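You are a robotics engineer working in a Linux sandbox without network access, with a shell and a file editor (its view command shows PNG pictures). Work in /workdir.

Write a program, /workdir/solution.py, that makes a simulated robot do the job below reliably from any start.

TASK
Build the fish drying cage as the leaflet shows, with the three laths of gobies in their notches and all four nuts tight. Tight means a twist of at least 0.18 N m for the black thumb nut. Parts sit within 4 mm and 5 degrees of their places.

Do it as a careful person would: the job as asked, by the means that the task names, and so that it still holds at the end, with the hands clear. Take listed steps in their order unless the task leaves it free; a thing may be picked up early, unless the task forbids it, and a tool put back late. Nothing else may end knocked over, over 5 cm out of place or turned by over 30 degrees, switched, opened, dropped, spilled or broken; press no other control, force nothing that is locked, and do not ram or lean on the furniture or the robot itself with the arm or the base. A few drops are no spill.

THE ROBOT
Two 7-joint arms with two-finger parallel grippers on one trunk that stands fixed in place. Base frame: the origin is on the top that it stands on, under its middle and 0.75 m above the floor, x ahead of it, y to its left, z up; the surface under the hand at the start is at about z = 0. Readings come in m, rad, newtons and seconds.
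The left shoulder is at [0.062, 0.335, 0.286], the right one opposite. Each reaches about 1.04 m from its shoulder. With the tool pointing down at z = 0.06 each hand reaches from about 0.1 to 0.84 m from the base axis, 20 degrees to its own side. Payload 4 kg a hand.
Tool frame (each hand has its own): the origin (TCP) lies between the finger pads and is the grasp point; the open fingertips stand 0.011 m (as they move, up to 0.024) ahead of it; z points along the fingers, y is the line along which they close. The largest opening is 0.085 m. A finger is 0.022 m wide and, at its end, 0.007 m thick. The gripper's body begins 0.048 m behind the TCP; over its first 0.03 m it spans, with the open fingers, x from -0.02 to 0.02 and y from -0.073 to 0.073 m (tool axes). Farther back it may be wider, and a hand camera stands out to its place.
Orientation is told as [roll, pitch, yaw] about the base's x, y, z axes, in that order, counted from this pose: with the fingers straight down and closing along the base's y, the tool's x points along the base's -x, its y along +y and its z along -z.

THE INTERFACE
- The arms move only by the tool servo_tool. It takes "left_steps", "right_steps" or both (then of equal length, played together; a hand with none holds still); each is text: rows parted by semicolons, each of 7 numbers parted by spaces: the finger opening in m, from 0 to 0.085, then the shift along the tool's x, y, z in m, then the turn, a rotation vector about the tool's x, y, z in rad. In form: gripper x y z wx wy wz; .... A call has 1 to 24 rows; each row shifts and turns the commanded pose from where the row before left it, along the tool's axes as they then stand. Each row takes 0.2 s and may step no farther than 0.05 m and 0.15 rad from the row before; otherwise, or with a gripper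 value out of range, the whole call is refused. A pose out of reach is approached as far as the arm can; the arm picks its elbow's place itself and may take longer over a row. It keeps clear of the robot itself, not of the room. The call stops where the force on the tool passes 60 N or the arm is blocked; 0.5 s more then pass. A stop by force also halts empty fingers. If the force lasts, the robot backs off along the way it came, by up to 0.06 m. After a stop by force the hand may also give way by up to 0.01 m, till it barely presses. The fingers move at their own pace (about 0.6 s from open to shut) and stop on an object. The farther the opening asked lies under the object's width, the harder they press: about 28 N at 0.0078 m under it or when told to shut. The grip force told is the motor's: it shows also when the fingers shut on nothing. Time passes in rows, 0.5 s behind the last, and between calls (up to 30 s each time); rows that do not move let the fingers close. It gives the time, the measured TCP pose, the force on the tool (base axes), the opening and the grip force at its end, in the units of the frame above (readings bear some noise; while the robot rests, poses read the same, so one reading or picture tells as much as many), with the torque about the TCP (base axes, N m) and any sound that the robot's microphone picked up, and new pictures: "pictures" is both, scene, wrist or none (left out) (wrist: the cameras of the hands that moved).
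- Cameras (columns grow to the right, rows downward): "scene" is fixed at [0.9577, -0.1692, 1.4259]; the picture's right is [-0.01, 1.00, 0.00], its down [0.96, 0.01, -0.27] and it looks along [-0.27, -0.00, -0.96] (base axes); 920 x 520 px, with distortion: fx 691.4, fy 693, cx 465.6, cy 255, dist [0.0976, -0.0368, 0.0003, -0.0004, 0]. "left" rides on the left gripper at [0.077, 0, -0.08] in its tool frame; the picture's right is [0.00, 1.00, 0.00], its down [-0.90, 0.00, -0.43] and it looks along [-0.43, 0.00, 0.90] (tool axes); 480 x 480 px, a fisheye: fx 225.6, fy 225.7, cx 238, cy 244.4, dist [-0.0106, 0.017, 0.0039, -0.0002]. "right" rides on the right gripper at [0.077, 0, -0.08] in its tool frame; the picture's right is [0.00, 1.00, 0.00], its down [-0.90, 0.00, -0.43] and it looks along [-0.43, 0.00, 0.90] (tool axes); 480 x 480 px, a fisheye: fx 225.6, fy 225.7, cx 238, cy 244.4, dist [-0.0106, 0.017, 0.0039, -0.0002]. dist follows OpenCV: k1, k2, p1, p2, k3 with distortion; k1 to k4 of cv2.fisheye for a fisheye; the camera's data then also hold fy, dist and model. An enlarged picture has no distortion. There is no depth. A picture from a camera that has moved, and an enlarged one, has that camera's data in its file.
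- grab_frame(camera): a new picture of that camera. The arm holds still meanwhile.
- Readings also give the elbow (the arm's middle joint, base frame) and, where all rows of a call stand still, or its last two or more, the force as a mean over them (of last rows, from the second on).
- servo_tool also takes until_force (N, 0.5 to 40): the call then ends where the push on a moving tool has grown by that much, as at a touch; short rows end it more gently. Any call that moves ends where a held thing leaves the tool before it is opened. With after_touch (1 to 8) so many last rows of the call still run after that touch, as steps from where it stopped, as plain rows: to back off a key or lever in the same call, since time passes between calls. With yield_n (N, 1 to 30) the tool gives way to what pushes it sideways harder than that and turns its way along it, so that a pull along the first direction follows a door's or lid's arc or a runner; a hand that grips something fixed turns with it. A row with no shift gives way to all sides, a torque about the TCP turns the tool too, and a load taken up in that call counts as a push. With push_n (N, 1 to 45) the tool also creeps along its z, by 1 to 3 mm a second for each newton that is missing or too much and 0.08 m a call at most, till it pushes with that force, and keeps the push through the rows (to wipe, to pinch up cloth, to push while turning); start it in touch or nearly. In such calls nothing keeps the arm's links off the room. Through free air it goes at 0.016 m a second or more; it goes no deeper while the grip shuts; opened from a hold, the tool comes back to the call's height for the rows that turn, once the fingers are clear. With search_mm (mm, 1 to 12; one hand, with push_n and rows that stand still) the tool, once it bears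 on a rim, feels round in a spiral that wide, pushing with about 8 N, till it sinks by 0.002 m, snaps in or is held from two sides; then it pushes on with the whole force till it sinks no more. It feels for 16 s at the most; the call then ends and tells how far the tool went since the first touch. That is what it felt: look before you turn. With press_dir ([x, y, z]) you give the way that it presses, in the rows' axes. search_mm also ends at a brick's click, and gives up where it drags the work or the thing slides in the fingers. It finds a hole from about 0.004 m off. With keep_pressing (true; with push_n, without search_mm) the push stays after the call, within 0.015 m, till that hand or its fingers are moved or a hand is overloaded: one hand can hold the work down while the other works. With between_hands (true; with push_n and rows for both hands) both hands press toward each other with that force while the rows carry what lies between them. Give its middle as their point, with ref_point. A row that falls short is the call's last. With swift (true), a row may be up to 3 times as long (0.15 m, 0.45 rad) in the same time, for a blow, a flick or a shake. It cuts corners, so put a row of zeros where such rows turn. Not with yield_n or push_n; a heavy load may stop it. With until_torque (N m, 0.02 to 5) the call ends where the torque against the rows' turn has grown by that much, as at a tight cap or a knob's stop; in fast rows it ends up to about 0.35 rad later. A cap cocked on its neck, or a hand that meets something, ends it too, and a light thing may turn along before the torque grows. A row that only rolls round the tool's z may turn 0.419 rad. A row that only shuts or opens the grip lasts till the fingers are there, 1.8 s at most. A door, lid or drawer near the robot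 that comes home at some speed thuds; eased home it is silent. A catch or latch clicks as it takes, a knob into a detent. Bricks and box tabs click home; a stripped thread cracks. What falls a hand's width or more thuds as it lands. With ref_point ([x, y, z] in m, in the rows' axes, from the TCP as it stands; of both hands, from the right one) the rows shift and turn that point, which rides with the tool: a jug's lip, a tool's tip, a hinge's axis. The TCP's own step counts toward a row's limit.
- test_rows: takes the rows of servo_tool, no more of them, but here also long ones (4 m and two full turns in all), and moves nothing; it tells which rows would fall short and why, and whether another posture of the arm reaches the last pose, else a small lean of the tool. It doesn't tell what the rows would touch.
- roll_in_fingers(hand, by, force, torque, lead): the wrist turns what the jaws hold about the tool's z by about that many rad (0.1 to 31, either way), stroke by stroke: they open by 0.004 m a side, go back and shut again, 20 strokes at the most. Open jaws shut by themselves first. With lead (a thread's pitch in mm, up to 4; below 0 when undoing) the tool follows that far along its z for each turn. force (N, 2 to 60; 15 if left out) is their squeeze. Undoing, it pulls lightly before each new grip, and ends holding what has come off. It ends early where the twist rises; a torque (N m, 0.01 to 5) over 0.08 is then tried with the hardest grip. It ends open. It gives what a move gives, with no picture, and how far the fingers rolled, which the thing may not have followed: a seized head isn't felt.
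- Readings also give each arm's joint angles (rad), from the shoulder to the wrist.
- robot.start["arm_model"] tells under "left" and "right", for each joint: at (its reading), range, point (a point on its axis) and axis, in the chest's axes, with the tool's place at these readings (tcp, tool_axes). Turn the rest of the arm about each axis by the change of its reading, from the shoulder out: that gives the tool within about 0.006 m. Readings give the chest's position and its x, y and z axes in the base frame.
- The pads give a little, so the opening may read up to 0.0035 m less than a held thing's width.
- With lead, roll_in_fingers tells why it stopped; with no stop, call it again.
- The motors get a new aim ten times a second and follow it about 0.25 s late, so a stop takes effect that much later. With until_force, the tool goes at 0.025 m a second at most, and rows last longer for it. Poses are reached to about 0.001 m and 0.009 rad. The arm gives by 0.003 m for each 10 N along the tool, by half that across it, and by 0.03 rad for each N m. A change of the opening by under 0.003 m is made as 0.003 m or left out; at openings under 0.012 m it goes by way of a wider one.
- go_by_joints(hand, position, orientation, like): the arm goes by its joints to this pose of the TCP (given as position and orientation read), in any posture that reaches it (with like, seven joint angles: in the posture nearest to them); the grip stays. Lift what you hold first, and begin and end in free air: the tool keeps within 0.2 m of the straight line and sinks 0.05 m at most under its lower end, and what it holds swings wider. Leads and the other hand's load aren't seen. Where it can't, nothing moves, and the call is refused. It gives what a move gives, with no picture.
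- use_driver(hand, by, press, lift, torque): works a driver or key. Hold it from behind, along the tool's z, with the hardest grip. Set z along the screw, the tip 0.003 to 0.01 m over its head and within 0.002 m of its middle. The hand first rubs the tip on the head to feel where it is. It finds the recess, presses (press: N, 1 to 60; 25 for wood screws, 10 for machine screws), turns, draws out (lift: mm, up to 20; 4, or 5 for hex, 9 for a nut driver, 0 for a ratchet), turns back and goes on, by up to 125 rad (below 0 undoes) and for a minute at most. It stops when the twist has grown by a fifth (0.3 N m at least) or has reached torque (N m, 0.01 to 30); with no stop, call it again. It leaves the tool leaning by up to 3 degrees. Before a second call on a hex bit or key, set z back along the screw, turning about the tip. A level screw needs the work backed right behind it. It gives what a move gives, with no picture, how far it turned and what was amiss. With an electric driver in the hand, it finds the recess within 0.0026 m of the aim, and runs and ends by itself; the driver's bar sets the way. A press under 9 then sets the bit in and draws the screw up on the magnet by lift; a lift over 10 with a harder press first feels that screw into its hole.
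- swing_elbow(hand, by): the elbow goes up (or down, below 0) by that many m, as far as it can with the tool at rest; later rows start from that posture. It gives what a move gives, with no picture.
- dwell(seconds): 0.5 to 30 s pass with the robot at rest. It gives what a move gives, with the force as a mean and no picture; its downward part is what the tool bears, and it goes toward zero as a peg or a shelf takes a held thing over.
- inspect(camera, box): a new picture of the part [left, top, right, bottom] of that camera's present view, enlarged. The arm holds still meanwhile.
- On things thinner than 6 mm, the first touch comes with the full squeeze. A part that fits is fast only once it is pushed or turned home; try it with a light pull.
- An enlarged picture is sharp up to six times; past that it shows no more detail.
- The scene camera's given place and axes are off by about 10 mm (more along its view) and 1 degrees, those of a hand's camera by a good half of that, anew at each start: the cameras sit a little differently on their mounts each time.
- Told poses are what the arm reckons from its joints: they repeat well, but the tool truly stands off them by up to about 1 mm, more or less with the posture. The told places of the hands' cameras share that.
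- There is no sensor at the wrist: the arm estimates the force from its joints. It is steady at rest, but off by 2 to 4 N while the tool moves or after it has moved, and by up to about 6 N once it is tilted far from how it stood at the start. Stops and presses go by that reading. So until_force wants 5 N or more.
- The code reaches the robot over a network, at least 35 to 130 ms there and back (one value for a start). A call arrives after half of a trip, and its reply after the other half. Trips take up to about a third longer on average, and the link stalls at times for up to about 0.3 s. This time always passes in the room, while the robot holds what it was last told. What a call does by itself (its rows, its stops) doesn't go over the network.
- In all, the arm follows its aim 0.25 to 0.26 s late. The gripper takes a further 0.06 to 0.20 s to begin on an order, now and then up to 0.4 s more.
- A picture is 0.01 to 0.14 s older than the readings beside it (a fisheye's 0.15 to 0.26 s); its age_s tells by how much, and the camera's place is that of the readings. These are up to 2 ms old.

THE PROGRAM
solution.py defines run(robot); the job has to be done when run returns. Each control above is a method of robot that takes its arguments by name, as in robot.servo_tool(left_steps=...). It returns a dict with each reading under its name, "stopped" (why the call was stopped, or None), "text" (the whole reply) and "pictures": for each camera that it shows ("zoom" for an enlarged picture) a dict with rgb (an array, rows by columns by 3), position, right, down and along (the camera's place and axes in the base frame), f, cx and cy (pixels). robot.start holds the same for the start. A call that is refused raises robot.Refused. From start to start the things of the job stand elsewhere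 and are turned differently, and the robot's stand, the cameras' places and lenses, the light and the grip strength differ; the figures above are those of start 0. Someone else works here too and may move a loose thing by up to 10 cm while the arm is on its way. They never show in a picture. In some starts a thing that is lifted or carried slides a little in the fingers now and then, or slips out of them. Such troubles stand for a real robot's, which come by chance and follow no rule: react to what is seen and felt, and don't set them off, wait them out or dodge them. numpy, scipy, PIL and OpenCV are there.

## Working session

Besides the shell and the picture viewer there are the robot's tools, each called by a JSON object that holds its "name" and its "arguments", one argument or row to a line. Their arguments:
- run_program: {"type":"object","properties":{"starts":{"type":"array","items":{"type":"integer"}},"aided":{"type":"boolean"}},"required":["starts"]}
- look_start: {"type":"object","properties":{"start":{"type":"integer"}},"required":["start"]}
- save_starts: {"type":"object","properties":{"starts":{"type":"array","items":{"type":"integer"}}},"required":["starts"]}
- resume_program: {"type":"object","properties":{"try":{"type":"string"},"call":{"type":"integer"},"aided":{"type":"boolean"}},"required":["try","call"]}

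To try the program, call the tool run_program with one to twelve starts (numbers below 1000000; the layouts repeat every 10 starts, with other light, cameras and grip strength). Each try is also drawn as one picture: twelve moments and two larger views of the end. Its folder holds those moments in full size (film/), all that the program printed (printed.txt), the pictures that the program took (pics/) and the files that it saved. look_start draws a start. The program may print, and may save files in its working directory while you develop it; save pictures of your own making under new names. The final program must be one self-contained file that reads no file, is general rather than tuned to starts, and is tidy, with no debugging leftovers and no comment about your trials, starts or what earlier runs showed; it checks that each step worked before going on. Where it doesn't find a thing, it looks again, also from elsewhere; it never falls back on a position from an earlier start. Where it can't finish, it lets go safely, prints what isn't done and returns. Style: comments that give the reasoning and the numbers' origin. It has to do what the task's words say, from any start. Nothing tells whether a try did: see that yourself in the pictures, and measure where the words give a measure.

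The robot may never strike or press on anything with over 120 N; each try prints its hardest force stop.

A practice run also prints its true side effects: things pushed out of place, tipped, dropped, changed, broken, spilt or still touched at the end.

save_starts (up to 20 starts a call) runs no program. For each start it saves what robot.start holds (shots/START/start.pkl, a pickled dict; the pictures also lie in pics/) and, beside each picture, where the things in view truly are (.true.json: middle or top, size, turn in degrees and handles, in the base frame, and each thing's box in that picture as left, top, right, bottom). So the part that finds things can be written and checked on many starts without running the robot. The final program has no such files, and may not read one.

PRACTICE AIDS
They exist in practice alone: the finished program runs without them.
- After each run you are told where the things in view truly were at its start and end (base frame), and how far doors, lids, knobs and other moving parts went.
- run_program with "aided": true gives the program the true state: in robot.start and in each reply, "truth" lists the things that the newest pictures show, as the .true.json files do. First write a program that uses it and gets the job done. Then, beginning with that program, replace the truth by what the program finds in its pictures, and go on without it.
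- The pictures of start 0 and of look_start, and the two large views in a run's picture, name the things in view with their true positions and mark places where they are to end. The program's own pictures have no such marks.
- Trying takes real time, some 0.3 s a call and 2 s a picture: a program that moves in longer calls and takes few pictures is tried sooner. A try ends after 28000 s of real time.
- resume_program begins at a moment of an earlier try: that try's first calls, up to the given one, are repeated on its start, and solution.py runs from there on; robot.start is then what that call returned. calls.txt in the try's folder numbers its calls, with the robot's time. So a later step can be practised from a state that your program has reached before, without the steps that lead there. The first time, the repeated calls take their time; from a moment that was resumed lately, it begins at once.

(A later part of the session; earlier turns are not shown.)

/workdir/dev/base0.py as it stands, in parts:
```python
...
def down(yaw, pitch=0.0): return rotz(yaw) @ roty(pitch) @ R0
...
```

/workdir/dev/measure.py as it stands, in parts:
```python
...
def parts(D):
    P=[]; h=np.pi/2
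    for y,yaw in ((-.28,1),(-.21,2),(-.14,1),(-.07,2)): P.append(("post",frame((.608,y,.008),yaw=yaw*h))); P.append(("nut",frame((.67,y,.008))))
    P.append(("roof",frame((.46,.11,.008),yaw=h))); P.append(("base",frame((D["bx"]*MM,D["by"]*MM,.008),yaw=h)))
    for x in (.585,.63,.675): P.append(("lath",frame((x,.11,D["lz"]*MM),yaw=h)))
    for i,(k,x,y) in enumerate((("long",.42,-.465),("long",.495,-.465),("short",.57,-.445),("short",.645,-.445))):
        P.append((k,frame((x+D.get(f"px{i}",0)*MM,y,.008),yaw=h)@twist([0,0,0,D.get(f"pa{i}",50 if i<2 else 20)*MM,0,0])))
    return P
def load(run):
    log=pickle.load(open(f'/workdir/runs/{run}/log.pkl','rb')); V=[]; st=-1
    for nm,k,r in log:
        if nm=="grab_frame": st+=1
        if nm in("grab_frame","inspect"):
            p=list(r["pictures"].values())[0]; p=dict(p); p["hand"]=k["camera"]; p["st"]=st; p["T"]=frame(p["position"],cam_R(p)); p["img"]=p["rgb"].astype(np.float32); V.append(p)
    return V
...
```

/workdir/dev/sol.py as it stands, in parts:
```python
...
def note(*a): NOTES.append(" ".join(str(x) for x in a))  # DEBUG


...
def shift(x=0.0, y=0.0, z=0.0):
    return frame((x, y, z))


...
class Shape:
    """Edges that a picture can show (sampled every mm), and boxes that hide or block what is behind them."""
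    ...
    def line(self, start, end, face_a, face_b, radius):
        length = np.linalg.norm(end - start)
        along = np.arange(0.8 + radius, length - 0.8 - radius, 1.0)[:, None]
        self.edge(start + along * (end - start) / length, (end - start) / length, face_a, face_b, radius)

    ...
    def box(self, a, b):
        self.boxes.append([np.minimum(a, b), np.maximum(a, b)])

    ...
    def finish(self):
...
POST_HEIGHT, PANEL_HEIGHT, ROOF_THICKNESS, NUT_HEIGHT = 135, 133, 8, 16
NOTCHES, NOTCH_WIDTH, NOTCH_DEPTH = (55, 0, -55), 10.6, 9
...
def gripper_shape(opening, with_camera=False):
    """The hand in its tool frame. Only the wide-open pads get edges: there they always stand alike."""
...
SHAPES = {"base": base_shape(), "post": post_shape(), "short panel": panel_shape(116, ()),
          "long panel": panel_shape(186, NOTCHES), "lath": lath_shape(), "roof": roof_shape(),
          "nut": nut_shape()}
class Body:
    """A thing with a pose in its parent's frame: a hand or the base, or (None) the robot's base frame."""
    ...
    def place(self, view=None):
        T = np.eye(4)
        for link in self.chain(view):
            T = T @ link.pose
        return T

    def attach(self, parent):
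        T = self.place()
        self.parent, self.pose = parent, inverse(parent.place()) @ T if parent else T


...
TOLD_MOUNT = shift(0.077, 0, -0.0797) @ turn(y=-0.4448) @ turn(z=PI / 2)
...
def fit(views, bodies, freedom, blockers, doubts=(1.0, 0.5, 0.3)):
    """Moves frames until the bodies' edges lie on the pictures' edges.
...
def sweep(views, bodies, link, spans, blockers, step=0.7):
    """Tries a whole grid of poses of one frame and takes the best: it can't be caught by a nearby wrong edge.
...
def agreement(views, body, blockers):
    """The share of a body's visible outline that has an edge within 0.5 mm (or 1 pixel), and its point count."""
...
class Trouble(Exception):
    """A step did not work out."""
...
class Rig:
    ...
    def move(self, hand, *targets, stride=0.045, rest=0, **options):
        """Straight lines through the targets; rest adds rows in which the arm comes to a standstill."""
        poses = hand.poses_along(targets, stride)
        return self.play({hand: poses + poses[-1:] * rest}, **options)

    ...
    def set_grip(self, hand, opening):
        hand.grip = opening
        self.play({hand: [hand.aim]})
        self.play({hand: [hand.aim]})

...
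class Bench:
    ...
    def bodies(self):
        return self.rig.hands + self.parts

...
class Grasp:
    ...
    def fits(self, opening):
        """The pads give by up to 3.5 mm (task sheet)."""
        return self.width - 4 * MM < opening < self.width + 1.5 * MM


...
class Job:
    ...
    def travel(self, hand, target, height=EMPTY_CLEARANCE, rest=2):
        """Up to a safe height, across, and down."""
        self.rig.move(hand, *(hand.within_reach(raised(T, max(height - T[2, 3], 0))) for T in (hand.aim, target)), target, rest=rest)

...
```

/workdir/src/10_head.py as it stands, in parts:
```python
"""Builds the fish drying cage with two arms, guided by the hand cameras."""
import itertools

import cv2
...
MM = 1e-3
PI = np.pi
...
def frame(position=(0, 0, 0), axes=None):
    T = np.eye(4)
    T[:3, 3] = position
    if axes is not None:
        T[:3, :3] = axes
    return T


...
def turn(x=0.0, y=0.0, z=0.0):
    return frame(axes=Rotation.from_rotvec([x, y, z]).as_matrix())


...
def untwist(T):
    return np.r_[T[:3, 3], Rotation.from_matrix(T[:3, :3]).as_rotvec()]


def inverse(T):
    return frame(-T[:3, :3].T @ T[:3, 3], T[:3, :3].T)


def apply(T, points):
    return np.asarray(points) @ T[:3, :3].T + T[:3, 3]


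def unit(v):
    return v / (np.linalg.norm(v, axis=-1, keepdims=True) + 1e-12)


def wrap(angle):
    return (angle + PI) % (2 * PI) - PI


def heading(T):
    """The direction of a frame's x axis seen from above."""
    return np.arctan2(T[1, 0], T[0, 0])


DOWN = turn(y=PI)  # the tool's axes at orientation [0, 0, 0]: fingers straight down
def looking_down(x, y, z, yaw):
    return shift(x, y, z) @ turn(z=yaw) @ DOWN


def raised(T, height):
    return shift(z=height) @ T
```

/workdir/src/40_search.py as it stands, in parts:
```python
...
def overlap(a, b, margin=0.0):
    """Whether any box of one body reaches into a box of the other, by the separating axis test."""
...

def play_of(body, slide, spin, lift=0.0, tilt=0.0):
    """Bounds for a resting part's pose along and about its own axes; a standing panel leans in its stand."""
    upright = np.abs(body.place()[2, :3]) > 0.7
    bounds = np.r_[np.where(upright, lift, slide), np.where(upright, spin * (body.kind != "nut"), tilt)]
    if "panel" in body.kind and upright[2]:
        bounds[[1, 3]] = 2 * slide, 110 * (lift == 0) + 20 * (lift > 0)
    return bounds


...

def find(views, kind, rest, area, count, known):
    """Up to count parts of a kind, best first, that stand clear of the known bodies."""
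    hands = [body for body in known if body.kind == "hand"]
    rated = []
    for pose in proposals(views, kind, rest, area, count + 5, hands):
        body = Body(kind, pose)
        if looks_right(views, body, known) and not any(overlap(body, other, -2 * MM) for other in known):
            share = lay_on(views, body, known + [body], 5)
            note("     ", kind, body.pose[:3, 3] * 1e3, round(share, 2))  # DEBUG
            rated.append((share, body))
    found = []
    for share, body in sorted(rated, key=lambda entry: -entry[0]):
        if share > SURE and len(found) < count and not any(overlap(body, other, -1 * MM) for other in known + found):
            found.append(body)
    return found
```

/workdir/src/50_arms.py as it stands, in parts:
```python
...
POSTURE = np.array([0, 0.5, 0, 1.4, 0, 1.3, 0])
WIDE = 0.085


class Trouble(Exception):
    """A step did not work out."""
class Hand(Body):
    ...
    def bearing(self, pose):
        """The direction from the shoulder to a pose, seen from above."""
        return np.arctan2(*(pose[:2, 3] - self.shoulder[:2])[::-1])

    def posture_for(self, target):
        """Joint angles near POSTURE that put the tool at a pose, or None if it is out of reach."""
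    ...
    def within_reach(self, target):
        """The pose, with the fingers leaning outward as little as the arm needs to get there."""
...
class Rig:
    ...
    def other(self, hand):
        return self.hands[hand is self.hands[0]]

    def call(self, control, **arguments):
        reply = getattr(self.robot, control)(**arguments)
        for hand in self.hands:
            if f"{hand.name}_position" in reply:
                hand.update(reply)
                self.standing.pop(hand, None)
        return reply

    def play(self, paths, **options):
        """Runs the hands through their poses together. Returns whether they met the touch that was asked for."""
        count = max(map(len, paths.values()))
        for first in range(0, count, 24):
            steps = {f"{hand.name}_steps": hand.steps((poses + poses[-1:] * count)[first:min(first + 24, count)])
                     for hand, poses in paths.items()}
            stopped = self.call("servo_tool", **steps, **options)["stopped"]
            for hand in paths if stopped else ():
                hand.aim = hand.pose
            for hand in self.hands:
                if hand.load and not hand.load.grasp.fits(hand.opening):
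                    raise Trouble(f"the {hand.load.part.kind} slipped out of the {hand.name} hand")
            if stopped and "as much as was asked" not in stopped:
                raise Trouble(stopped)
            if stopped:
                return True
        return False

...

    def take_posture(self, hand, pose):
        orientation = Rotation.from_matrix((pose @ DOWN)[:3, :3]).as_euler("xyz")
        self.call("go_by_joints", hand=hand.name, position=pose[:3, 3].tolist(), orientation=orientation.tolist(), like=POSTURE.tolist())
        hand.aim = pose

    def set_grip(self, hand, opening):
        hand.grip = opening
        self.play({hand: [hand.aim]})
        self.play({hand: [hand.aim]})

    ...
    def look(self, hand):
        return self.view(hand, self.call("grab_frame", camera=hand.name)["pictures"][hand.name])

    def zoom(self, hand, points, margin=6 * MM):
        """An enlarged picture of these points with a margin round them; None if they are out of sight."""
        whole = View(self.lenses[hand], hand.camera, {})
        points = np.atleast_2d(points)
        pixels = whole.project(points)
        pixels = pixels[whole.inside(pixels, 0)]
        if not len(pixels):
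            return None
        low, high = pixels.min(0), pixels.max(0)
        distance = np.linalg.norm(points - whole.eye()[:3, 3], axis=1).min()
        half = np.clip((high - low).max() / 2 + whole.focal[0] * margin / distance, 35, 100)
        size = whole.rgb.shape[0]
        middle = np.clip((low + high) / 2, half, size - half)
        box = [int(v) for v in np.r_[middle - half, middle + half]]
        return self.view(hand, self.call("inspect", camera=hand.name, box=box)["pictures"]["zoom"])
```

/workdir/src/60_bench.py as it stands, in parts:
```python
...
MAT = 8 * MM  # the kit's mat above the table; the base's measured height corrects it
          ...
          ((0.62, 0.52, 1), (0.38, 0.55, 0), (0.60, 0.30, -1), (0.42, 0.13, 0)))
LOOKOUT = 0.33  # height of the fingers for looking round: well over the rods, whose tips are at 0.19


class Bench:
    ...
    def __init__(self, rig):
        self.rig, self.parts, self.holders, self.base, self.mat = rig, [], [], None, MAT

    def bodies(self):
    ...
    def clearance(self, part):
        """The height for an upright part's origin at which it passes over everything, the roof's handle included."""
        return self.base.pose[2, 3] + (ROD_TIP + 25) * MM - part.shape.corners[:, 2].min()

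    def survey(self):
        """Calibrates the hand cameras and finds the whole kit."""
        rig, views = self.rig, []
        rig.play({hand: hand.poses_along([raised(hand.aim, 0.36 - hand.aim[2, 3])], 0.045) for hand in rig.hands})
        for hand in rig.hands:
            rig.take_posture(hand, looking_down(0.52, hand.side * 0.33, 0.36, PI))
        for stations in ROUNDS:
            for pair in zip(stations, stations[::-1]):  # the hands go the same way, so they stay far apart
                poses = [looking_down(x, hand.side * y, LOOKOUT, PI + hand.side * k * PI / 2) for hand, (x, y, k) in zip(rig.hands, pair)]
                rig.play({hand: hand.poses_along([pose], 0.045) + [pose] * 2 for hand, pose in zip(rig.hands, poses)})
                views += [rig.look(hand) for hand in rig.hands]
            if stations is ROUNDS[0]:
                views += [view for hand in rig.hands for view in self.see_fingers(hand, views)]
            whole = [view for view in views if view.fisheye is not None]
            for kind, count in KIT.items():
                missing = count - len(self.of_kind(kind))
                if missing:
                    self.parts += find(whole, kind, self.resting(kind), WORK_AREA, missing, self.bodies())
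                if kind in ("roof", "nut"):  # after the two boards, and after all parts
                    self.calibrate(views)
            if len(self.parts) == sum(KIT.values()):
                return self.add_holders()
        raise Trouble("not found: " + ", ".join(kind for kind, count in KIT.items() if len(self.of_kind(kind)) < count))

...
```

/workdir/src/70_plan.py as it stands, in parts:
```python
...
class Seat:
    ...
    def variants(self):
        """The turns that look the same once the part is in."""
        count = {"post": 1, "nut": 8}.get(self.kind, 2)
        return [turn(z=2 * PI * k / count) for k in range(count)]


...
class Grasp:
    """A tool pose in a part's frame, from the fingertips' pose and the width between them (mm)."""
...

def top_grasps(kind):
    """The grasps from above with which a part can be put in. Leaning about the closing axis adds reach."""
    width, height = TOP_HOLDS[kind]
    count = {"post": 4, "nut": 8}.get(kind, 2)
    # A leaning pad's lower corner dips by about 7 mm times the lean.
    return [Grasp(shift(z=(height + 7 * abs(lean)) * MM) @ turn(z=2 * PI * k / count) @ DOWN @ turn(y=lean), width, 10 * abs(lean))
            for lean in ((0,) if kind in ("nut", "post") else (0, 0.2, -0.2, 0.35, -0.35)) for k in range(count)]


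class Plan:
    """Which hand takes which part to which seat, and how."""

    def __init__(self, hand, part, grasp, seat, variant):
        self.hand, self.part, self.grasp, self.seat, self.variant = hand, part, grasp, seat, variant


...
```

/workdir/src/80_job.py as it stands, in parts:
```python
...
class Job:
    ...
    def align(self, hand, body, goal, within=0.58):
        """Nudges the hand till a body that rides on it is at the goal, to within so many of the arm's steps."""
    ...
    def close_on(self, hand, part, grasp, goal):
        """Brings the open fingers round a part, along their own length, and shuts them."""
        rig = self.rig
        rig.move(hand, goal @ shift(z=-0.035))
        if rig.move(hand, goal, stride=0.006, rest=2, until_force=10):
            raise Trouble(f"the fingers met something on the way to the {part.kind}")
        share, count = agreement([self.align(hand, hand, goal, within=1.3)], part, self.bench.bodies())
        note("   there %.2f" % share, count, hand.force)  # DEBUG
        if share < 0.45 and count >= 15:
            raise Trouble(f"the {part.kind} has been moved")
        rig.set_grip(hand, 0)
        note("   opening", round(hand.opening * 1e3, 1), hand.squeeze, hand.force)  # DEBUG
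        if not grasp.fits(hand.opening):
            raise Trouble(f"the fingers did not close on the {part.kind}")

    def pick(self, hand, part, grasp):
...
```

View /tmp/a.png

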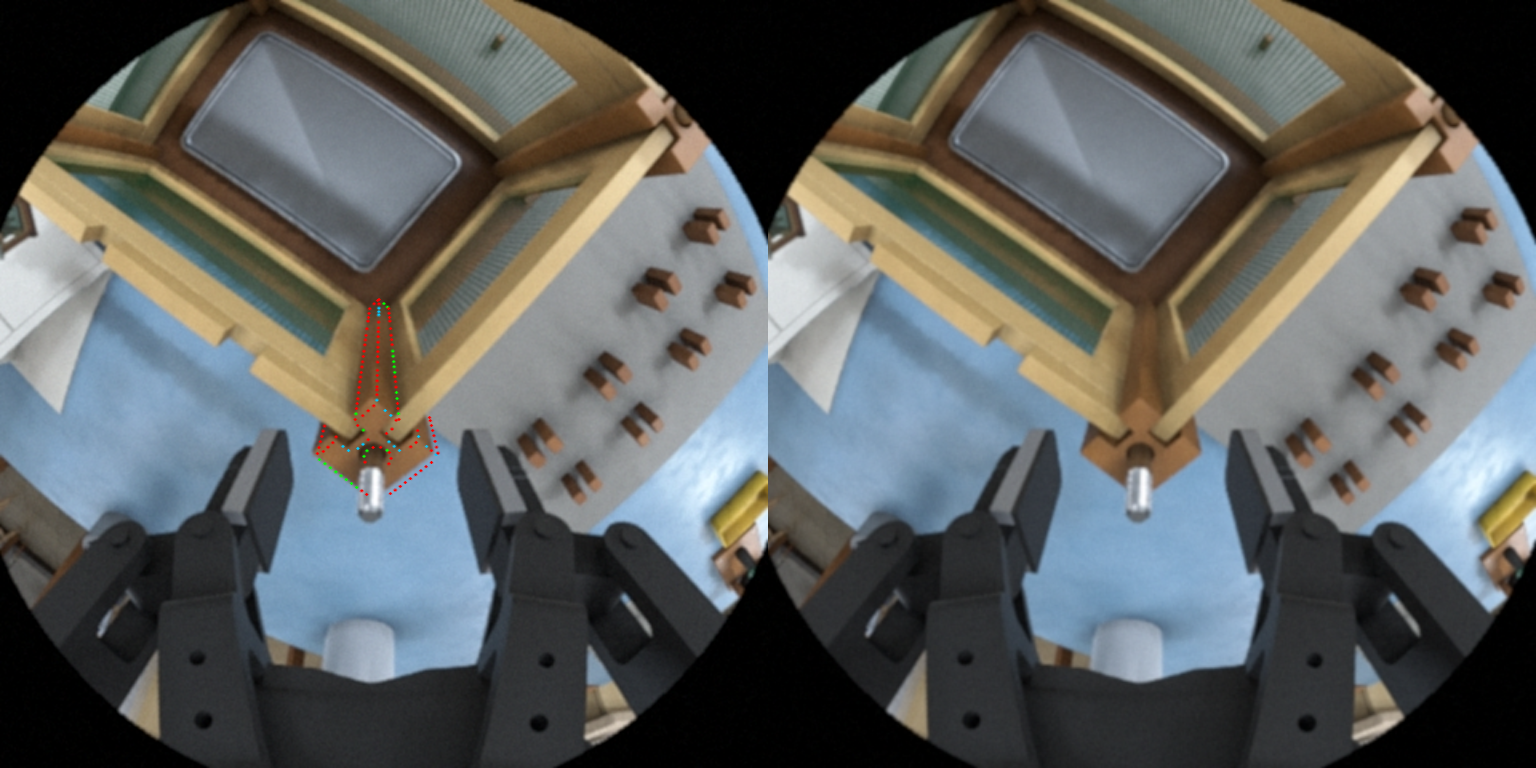

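```bash
cd /workdir && grep -h "call .*STOP" runs/015_start31/notes.txt | tail -2 | cut -c1-500; grep -h "call .*STOP" runs/015_start32/notes.txt | tail -1 | cut -c1-500; grep -h -A12 "placed roof" runs/015_start22/notes.txt | cut -c1-200 | head -30; grep -h "roll" runs/015_start22/notes.txt | head -6 | cut -c1-520; cat runs/01[45]*/notes.txt | grep "STOP" | sed 's/.*STOP //' | cut -c1-90 | sed 's/[0-9.]\+/N/g' | sort | uniq -c | sort -rn | head -12; python3 - <<'EOF'
import json,glob
f=sorted(glob.glob('/workdir/shots/0/pics/*scene*.true.json'))
print(f, json.dumps(json.load(open(f[0])))[:1500])
EOF
```

```text
   call 308 servo_tool STOP stopped in row 21 (right hand): touch | t: 374.2
   call 331 servo_tool STOP stopped in row 4 (right hand): the held thing left the tool; the commanded pose is now the measured one | t: 396.2
   call 613 servo_tool STOP stopped in row 3 (left hand): the held thing left the tool; the commanded pose is now the measured one | t: 692.3
#561    placed roof share 0.98 [-0.1  0.   1.4 -1.1 -1.7 -3.8]
== state 561 t 674.1
#564 pick nut left share 0.81 moved [-0.8 -0.5  0.4  0.1  0.1 -0. ] [669.6 129.4   7.6]
   miss [ 1.2 -3.6  0.2  1.9  3.9  2.1]
   miss [1.3 0.2 0.4 1.5 4.2 1.8]
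   miss [0.4 0.4 0.3 1.4 4.4 1.9]
   there 0.86 67 [-0.6  2.5 -1.6]
   opening 28.1 21.7 [-0.6  2.5 -1.4]
#575    held share 0.83 [-0.1  0.  -0.4  0.  -4.2  0. ] -> [-0.8 -0.1 -0.4  0.2 -4.3  0. ]
   refit 0.86 0.86 [-0.   0.  -0.1  0.2 -0.   0. ] [-0.2  0.1 -1.7 -0.2 79.5  0. ]
   base 0.91 [472.9  24.9  27.4] 1572
#579 far share 0.86 [-0.9 -0.  -0.5  0.4 -4.3  0. ] [-1.8  1.8 -0.1]
   base 0.91 [472.9  24.8  27.5] 1572
   call 600 roll_in_fingers STOP None | t: 778.0 / fingers rolled: 16.232 / strokes: 6
   roll [408.6 124.8 201. ] [-1.2  1.6 -0.1]
   call 601 roll_in_fingers STOP None | t: 849.7 / fingers rolled: 15.708 / strokes: 6
   roll [408.3 125.5 197.7] [-0.1  0.7 -1.9]
   call 602 roll_in_fingers STOP the twist at the wrist rose to the torque asked for | t: 889.5 / fingers rolled: 5.777 / strokes: 4 / stopped: the twist at the wrist rose to the torque asked for
   roll [408.2 124.9 197.5] [-1.   1.3 -1.3]
    132 stopped in row N (right hand): touch | t: N
     35 stopped in row N (left hand): touch | t: N
     25 None | t: N / fingers rolled: N / strokes: N
      3 the twist at the wrist rose to the torque asked for | t: N / fingers rolled: N / s
      3 the twist at the wrist rose to the torque asked for | t: N / fingers rolled: N / 
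      2 stopped in row N (right hand): the held thing left the tool; the commanded pose is now the
      1 the twist at the wrist rose to the torque asked for | t: N / fingers rolled: N / st
      1 stopped in row N (left hand): the held thing left the tool; the commanded pose is now the 
      1 stopped in row N (left hand): the held thing left the tool; the commanded pose is now the
['/workdir/shots/0/pics/000_scene.true.json'] {"time_s": 0.0, "things": [{"name": "grooved post", "centre": [0.608, -0.28, 0.076], "size": [0.024, 0.024, 0.135], "yaw": 90.0, "tilt": 0, "foot_top_z": [0.008, 0.143], "box": [410, 257, 427, 286]}, {"name": "grooved post", "centre": [0.608, -0.21, 0.076], "size": [0.024, 0.024, 0.135], "yaw": 180.0, "tilt": 0, "foot_top_z": [0.008, 0.143], "box": [446, 258, 460, 287]}, {"name": "grooved post", "centre": [0.608, -0.14, 0.076], "size": [0.024, 0.024, 0.135], "yaw": 90.0, "tilt": 0, "foot_top_z": [0.008, 0.143], "box": [481, 258, 495, 287]}, {"name": "grooved post", "centre": [0.608, -0.07, 0.076], "size": [0.024, 0.024, 0.135], "yaw": 180.0, "tilt": 0, "foot_top_z": [0.008, 0.143], "box": [514, 259, 531, 287]}, {"name": "long gauze panel", "centre": [0.423, -0.465, 0.074], "size": [0.186, 0.006, 0.133], "yaw": 90.0, "tilt": 3, "foot_top_z": [0.008, 0.141], "box": [281, 173, 382, 197]}, {"name": "long gauze panel", "centre": [0.498, -0.465, 0.074], "size": [0.186, 0.006, 0.133], "yaw": 90.0, "tilt": 3, "foot_top_z": [0.008, 0.141], "box": [278, 209, 381, 230]}, {"name": "short gauze panel", "centre": [0.572, -0.445, 0.075], "size": [0.116, 0.006, 0.133], "yaw": 90.0, "tilt": 1, "foot_top_z": [0.008, 0.141], "box": [302, 244, 372, 263]}, {"name": "short gauze panel", "centre": [0.647, -0.445, 0.075], "size": [0.116, 0.006, 0.133], "yaw": 90.0, "tilt":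 1, "foot_top_z": [0.008, 0.141], "box": [299, 281, 370, 298]}, {"name": "lath of gobies", "centre": [0.675, 0.11, 0.07], "size":
```

```bash
cd /workdir && python3 - <<'EOF'
import re
p='src/80_job.py'; s=open(p).read()

s=s.replace('''        rig = self.rig
        rig.move(hand, goal @ shift(z=-0.035))
        if rig.move(hand, goal, stride=0.006, rest=2, until_force=10):
            raise Trouble(f"the fingers met something on the way to the {part.kind}")
        share, count = agreement([self.align(hand, hand, goal, within=1.3)], part, self.bench.bodies())
        note("   there %.2f" % share, count, hand.force)  # DEBUG
        if share < 0.45 and count >= 15:
            raise Trouble(f"the {part.kind} has been moved")
        rig.set_grip(hand, 0)
        note("   opening", round(hand.opening * 1e3, 1), hand.squeeze, hand.force)  # DEBUG
        if not grasp.fits(hand.opening):
            raise Trouble(f"the fingers did not close on the {part.kind}")
''','''        rig, opening, before = self.rig, hand.grip, goal @ shift(z=-0.035)
        rig.move(hand, before)
        if rig.move(hand, goal, stride=0.006, rest=2, until_force=10):
            problem = f"the fingers met something on the way to the {part.kind}"
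        elif not still_there([self.align(hand, hand, goal, within=1.3)], part, self.bench.bodies()):
            problem = f"the {part.kind} has been moved"
        else:
            rig.set_grip(hand, 0)
            note("   opening", round(hand.opening * 1e3, 1), hand.squeeze, hand.force)  # DEBUG
            if grasp.fits(hand.opening):
                return
            problem = f"the fingers did not close on the {part.kind}"
            rig.set_grip(hand, opening)
        rig.move(hand, before, stride=0.02)
        raise Trouble(problem)
''')
open(p,'w').write(s)
EOF
grep -n "def " src/80_job.py | head -40
```

```text
19:    def __init__(self, robot):
24:    def seats(self, kind=None):
27:    def cage(self):
32:    def travel(self, hand, target, height=EMPTY_CLEARANCE, rest=2):
36:    def park(self, hand):
41:    def observe(self, hand, part):
49:    def align(self, hand, body, goal, within=0.58):
66:    def close_on(self, hand, part, grasp, goal):
84:    def pick(self, hand, part, grasp):
108:    def let_go(self, hand):
115:    def seat_pose(self, plan):
131:    def measure_hold(self, hand, views):
136:    def measure_base(self, views):
146:    def height_left(self, plan):
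149:    def lower(self, plan, height, **options):
153:    def insert(self, plan):
171:    def level(self, plan, over):
179:    def put(self, plan):
209:    def screw_on(self, hand):
226:    def inspect(self, plan):
250:    def square_posts(self):
272:    def fill(self, seats):
288:    def build(self):
305:def SHOW(*a): pass  # DEBUG
306:def SNAP(*a): pass  # DEBUG
```

```bash
cd /workdir && python3 - <<'EOF'
p='src/40_search.py'; s=open(p).read()
a=s.index('def play_of('); b=s.index('def find(')
s=s[:a]+'''def standing(body):
    """Whether a part is the right way up, to within the 0.3 rad that a panel can lean in its stand."""
    return body.place()[2, 2] > 0.95


def play_of(body, slide, spin, lift=0.0, tilt=0.0):
    """Bounds for a resting part's pose (mm and mrad), in level axes; a standing panel leans in its stand."""
    bounds = np.array([slide, slide, lift, tilt, tilt, spin], float)
    if body.kind == "nut" and abs(body.place()[2, 2]) > 0.95:
        bounds[5] = 0
    if "panel" in body.kind and standing(body):
        bounds[[1, 3]] = 2 * slide, 20 if lift else 45 * slide
    return bounds


SURE = 0.62  # a part agrees with 0.7 to 0.95 of its outline where it is, and with under 0.6 elsewhere


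def lay_on(views, body, blockers, slide):
    """Fits a resting part that is known to within slide (mm); returns how well it then agrees."""
    spin = 30 * slide if body.kind == "post" and standing(body) else min(slide / body.shape.reach, 100)
    level = Body("frame", shift(*body.pose[:3, 3]) @ turn(z=heading(body.pose)))
    body.attach(level)
    sweep(views, [body], level, play_of(body, slide, spin), blockers, step=max(0.7, slide / 4))
    fit(views, [body], {level: play_of(body, slide, spin, 0.7, 3)}, blockers, (1.5, 1.0, 0.7, 0.5, 0.3))
    body.attach(None)
    share, count = agreement(views, body, blockers)
    return share * (count >= 15)


def still_there(views, body, blockers):
    """False only if enough of a part's place is in view and nothing like it is within 3 mm."""
    twin = Body(body.kind, body.place())
    blockers = [twin] + [other for other in blockers if other is not body]
    share, count = agreement(views, twin, blockers)
    note("   there %.2f" % share, count)  # DEBUG
    return count < 25 or share > 0.5 or lay_on(views, twin, blockers, 3) > 0.5


'''+s[b:]
open(p,'w').write(s)

p='src/50_arms.py'; s=open(p).read()
s=s.replace('''WIDE = 0.085
''','''WIDE = 0.085
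EMPTY_CLEARANCE = 0.25  # the TCP's height at which empty fingers pass over everything
LOOKOUT = 0.33  # the TCP's height for looking round, also with a part in the hand
''')
a=s.index('    def take_posture('); b=s.index('    def set_grip(')
s=s[:a]+'''    def travel(self, hand, target, height=EMPTY_CLEARANCE, rest=2):
        """Up to a safe height, across, and down."""
        self.move(hand, *(hand.within_reach(raised(T, max(height - T[2, 3], 0))) for T in (hand.aim, target)), target, rest=rest)

    def park(self, hand):
        pose = looking_down(0.42, hand.side * 0.58, LOOKOUT + 0.07 * bool(hand.load), PI)
        if np.linalg.norm(hand.aim[:3, 3] - pose[:3, 3]) > 0.01:
            self.travel(hand, pose, pose[2, 3] if hand.load else EMPTY_CLEARANCE, rest=0)

    def take_posture(self, hand, pose):
        """Goes by the joints, for turns that the wrist cannot follow in a straight line. Only for high up."""
        orientation = Rotation.from_matrix((pose @ DOWN)[:3, :3]).as_euler("xyz")
        like = hand.posture_for(pose)
        reply = self.call("go_by_joints", hand=hand.name, position=pose[:3, 3].tolist(), orientation=orientation.tolist(),
                          like=(POSTURE if like is None else like).tolist())
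        hand.aim = hand.pose if reply["stopped"] else pose
        self.check(reply["stopped"])

'''+s[b:]
s=s.replace('''            for hand in self.hands:
                if hand.load and not hand.load.grasp.fits(hand.opening):
                    raise Trouble(f"the {hand.load.part.kind} slipped out of the {hand.name} hand")
            if stopped and "as much as was asked" not in stopped:
                raise Trouble(stopped)
            if stopped:
                return True
        return False
''','''            self.check(stopped)
            if stopped:
                return True
        return False
''')
s=s.replace('''    def play(self, paths, **options):''','''    def check(self, stopped):
        """Any stop but the touch that was asked for is trouble, and so is a hand that has lost its load."""
        for hand in self.hands:
            if hand.load and not hand.load.grasp.fits(hand.opening):
                raise Trouble(f"the {hand.load.part.kind} slipped out of the {hand.name} hand")
        if stopped and "as much as was asked" not in stopped:
            raise Trouble(stopped)

    def play(self, paths, **options):''')
s=s.replace('''        reply = getattr(self.robot, control)(**arguments)
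''','''        try:
            reply = getattr(self.robot, control)(**arguments)
        except self.robot.Refused as refusal:
            raise Trouble(f"{control} was refused: {refusal}") from refusal
''')
s=s.replace('''    def zoom(self, hand, points, margin=6 * MM):''','''    def zoom(self, hand, points, margin=6 * MM):''')
open(p,'w').write(s)

p='src/60_bench.py'; s=open(p).read()
s=s.replace('''LOOKOUT = 0.33  # height of the fingers for looking round: well over the rods, whose tips are at 0.19
''','')
s=s.replace('''        self.rig, self.parts, self.holders, self.base, self.mat = rig, [], [], None, MAT
''','''        self.rig, self.base, self.mat = rig, None, MAT
        self.parts, self.missing, self.holders = [], [], []
''')
s=s.replace('''    def survey(self):''','''    def obstacles(self, part):
        """What a hand has to keep clear of when it takes a part: the other parts, their holders and the ground."""
        room = Shape()
        lowest = apply(part.place(), part.shape.boxes.reshape(-1, 3))[:, 2].min()
        room.box((-500, -1500, -100), (1500, 1500, np.clip(lowest, self.mat - MAT, self.mat) / MM))
        # The leaflet leans on its easel between the robot and the mat, 260 mm high at the back.
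        room.box((-500, -1500, 0), (220, 1500, 280))
        room.box((-500, -1500, 0), (320, 1500, 140))
        return [Body("room", np.eye(4), shape=room.finish())] + [other for other in self.parts + self.holders if other is not part]

    def lose(self, part):
        """The part's pose now only tells where to begin to look for it."""
        part.attach(None)
        self.parts.remove(part)
        self.missing.append(part)

    def survey(self):''')
s+='''
    def look_round(self, centre, radius, height, margin):
        """Enlarged pictures of a spot from five places round it, taken by the nearer hand."""
        rig, views = self.rig, []
        hand = min(rig.hands, key=lambda hand: np.linalg.norm(centre[:2] - hand.shoulder[:2]))
        rig.park(rig.other(hand))
        if hand.load:
            height = max(height, LOOKOUT + 0.07)
        else:
            hand.grip = WIDE
        # No two sides of a pentagon are parallel, so every line is seen with parallax by some pair.
        yaw = hand.bearing(shift(*centre)) + PI
        for angle in yaw + 2 * PI * np.arange(5) / 5:
            eye = centre[:2] + radius * np.array([np.cos(angle), np.sin(angle)])
            pose = looking_down(*eye, height, yaw) @ shift(-TOLD_MOUNT[0, 3])
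            rig.travel(hand, hand.within_reach(pose), height)
            views += [rig.look(hand), rig.zoom(hand, centre, margin)]
        return [view for view in views if view]
'''
open(p,'w').write(s)

p='src/70_plan.py'; s=open(p).read()
a=s.index('class Plan:')
s=s[:a]+'''def pinches(kind):
    """Where else a part can be held: a spot, the way the fingers close, its width, and how far the tips pass it (mm)."""
    x, y, z = np.eye(3)
    if kind == "post":
        return [((0, 0, h), axis, 24, past) for h in (20, 45, 67, 90, 115) for axis in (x, y) for past in (9, 3)]
    if kind == "nut":
        return [((0, 0, 10), (np.cos(a), np.sin(a), 0), 28, past) for a in PI * np.arange(4) / 4 for past in (5, 2)] + [((0, 0, 8), z, 16, 7)]
    if kind == "roof":
        return [((0, 0, 21), y, 15.6, 9)] + [((a, b, 4), z, 8, 14) for a, b in ((108, 0), (-108, 0), (0, 73), (0, -73))]
    if kind == "lath":
        return [((a, 0, 1), y, 8, 6) for a in (-55, -28, 0, 28, 55)] + [((a, 0, 0.5), z, 15, 3) for a in (-61, 61)]
    a, top = SHAPES[kind].corners[:, 0].max() / MM - 8, PANEL_HEIGHT - 8 - NOTCH_DEPTH * (kind == "long panel")
    bars = [((way * a, 0, h), x) for way in (1, -1) for h in (40, 66, 93)] + [((b, 0, 8), z) for b in (-28, 0, 28)]
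    bars += [((b, 0, top), z) for b in (-28, 0, 28) if kind == "short panel"]
    # A panel that lies flat can only be taken across a bar, with one fingertip just over the gauze.
    return [(spot, y, 6, 11) for spot, _ in bars] + [(spot, across, 16, -0.7) for spot, across in bars]


@functools.cache
def all_grasps(kind):
    """The grasps from above, and those from all sides in which the gripper's body stays clear of the part."""
    part, grasps = Body(kind, np.eye(4)), list(top_grasps(kind))
    for spot, closing, width, past in pinches(kind):
        hand = gripper_shape((width + 1) * MM, with_camera=True)
        lever = np.linalg.norm(np.array(spot) * MM - part.shape.middle)
        for y in (np.array(closing, float), -np.array(closing, float)):
            first = np.array([0, 0, 1.0]) if abs(y[2]) < 0.5 else np.array([1.0, 0, 0])
            for angle in PI * np.arange(16) / 8:
                z = turn(*(angle * y))[:3, :3] @ first
                # A long lever, a shallow bite and a pad that stands on its corner all make for a weaker hold.
                cost = 0.3 + 8 * lever + 0.5 * (past < 5) + 0.3 * abs(np.sin(2 * angle))
                grasp = Grasp(frame((spot + past * z) * MM, np.c_[np.cross(y, z), y, z]), width, cost)
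                if not overlap(Body("hand", grasp.pose, shape=hand), part, -0.4 * MM):
                    grasps.append(grasp)
    return grasps


class Plan:
    """Which hand puts which part into which seat, and how."""

    def __init__(self, hand, part, grasp, seat, variant):
        self.hand, self.part, self.grasp, self.seat, self.variant = hand, part, grasp, seat, variant


class Hold(Body):
    """A part in a hand. Its own pose is how far the part lies off the grasp that was meant."""

    def __init__(self, hand, part, grasp):
        # The pads centre and square the part; along them it stays as it stood.
        x, _, z, _, pivot, _ = untwist(inverse(hand.pose) @ part.place() @ grasp.pose)
        super().__init__("hold", shift(x, 0, z) @ turn(y=pivot), hand)
        self.part, self.grasp = part, grasp
        part.parent, part.pose = self, inverse(grasp.pose)

    def tool_for(self, pose):
        """The tool's pose that puts the part at a pose."""
        return pose @ inverse(self.pose @ self.part.pose)


def strain(hand, tool):
    """A cost for long reach, for a wound-up wrist and for leaning far."""
    reach = np.linalg.norm(tool[:2, 3] - hand.shoulder[:2])
    return 20 * max(reach - 0.55, 0) + 0.2 * wrap(heading(tool) - hand.bearing(tool)) ** 2 + 4 * max(0.9 + tool[2, 2], 0)


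def clear(grasp, tools, obstacles):
    """Whether the open gripper keeps 1 mm from the obstacles in all of these poses."""
    bulk = gripper_shape(grasp.opening, with_camera=True)
    return not any(overlap(Body("hand", tool, shape=bulk), other, 1 * MM) for tool in tools for other in obstacles)


MEETING = np.array([0.5, 0, 0.45])  # where the hands pass a part on: midway between them, over all else
APART = 0.14  # how far to its own side each hand waits before and after


def meeting(giver, held, taker, wanted):
    """A pose of the part in mid-air at which two hands can hold it with these grasps, or None."""
    left, right = (held.pose, wanted.pose)[::giver.side]
    if left[:3, 2] @ right[:3, 2] > 0.4:  # the forearms have to lie well apart
        return None
    for first, second in ((held, wanted), (wanted, held)):
        closed = Body("hand", second.pose, shape=gripper_shape(second.width, with_camera=True))
        if not clear(first, [first.pose, first.pose @ shift(z=-0.03)], [closed]):
            return None
    # The hands mirror each other, pointing as far down as their grasps allow, or else more forward.
    across, together = unit(right[:3, 2] - left[:3, 2]), left[:3, 2] + right[:3, 2]
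    opposed = np.linalg.norm(together) < 0.1
    up = -unit(np.cross(across, np.cross(left[:3, 0] if opposed else together, across)))
    for pitch in PI * np.arange(8) / 4 if opposed else (0, 0.5, 1.0):
        axes = turn(y=-pitch)[:3, :3] @ np.array([np.cross(across, up), across, up])
        pose = frame(MEETING - axes @ (left[:3, 3] + right[:3, 3]) / 2, axes)
        if all(hand.posture_for(shift(y=hand.side * aside) @ pose @ grasp.pose) is not None
               for aside in (0, APART) for hand, grasp in ((giver, held), (taker, wanted))):
            return pose
    return None


class Planner:
    """Chooses hands and grasps. A leg is a hand with its grasp; a part may need up to three legs to its seat."""

    def __init__(self, bench):
        self.bench, self.hands = bench, bench.rig.hands
        self.failed = []  # tool poses at which taking a part went wrong

    def pick_cost(self, hand, part, grasp):
        tool = part.place() @ grasp.pose
        again = sum(np.abs(tool - other).max() < 0.1 and np.linalg.norm((tool - other)[:3, 3]) < 0.01 for other in self.failed)
        return grasp.cost + strain(hand, tool) + 0.2 * np.linalg.norm(hand.aim[:2, 3] - tool[:2, 3]) + 2 * again

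    def can_pick(self, hand, part, grasp):
        tool = part.place() @ grasp.pose
        over = tool @ shift(z=-0.05)
        way = [tool, tool @ shift(z=-0.025), over] + [raised(over, h) for h in (0.04, 0.08, 0.12)]
        return (tool[2, 2] < -0.45 and clear(grasp, way, self.bench.obstacles(part))
                and all(hand.posture_for(T) is not None for T in (tool, raised(tool, 0.04))))

    def seated(self, plan):
        return self.bench.base.pose @ plan.seat.nominal @ plan.variant

    def put_cost(self, plan):
        return strain(plan.hand, self.seated(plan) @ plan.grasp.pose)

    def can_put(self, plan):
        tool = self.seated(plan) @ plan.grasp.pose
        high = raised(tool, self.bench.clearance(plan.part) - self.seated(plan)[2, 3])
        others = [other for other in self.bench.parts if other is not plan.part]
        return clear(plan.grasp, [tool], others) and all(plan.hand.posture_for(T) is not None for T in (high, tool))

    def endings(self, part, seats):
        return [Plan(hand, part, grasp, seat, variant) for hand in self.hands for grasp in top_grasps(part.kind)
                for seat in seats for variant in seat.variants()]

    def direct(self, parts, seats):
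        """The most comfortable way to bring one of the parts straight to one of the seats, or None."""
        options, least = [], np.full((len(parts), len(seats)), np.inf)
        for i, part in enumerate(parts):
            for plan in self.endings(part, seats):
                pair, cost = (i, seats.index(plan.seat)), self.pick_cost(plan.hand, part, plan.grasp) + self.put_cost(plan)
                options.append((pair, cost, plan))
                least[pair] = min(least[pair], cost)
        # Parts and seats are paired as a whole, lest the last part be left with a seat that no hand can bring it to.
        pairs = set(zip(*linear_sum_assignment(least)))
        can_pick = functools.cache(self.can_pick)
        for _, _, plan in sorted(options, key=lambda option: (option[0] not in pairs, option[1])):
            if can_pick(plan.hand, plan.part, plan.grasp) and self.can_put(plan):
                return plan
        return None

    def route(self, part, seats, first_legs):
        """The cheapest chain of hand-overs from one of the first legs (cost, hand, grasp): its cost, legs and plan."""
        endings = {}
        for plan in sorted(self.endings(part, seats), key=self.put_cost):
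            endings.setdefault((plan.hand, plan.grasp), []).append(plan)
        ending = functools.cache(lambda leg: next(filter(self.can_put, endings[leg][:4]), None))
        order, done = itertools.count(), set()
        # A best-first search; reach and clearance are tested only when a leg's turn comes, as they take time.
        queue = [(cost, next(order), [(hand, grasp)], None) for cost, hand, grasp in first_legs]
        heapq.heapify(queue)
        while queue:
            cost, _, legs, plan = heapq.heappop(queue)
            if plan:
                return cost, legs, plan
            leg = hand, grasp = legs[-1]
            if leg in done or not (meeting(*legs[-2], *leg) is not None if len(legs) > 1 else hand.load or self.can_pick(hand, part, grasp)):
                continue
            done.add(leg)
            if leg in endings and ending(leg):
                heapq.heappush(queue, (cost + self.put_cost(ending(leg)), next(order), legs, ending(leg)))
            if len(legs) < 3 and len(done) < 150:
                for wanted in all_grasps(part.kind) if len(legs) == 1 else top_grasps(part.kind):
                    # Every hand-over is a risk of its own, worth as much as a very awkward reach.
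                    last = wanted in top_grasps(part.kind)
                    extra = wanted.cost + (3 if last else 6 if len(legs) == 1 else 0) - 3 * (len(legs) == 2 and grasp not in top_grasps(part.kind))
                    heapq.heappush(queue, (cost + extra, next(order), legs + [(self.bench.rig.other(hand), wanted)], None))
        return np.inf, [], None
'''
s=s.replace('''def top_grasps(kind):''','''@functools.cache
def top_grasps(kind):''')
open(p,'w').write(s)
p='src/10_head.py'; s=open(p).read()
s=s.replace("import itertools\n","import functools\nimport heapq\nimport itertools\n")
open(p,'w').write(s)
EOF
python3 --version
```

```text
Python 3.13.15
```

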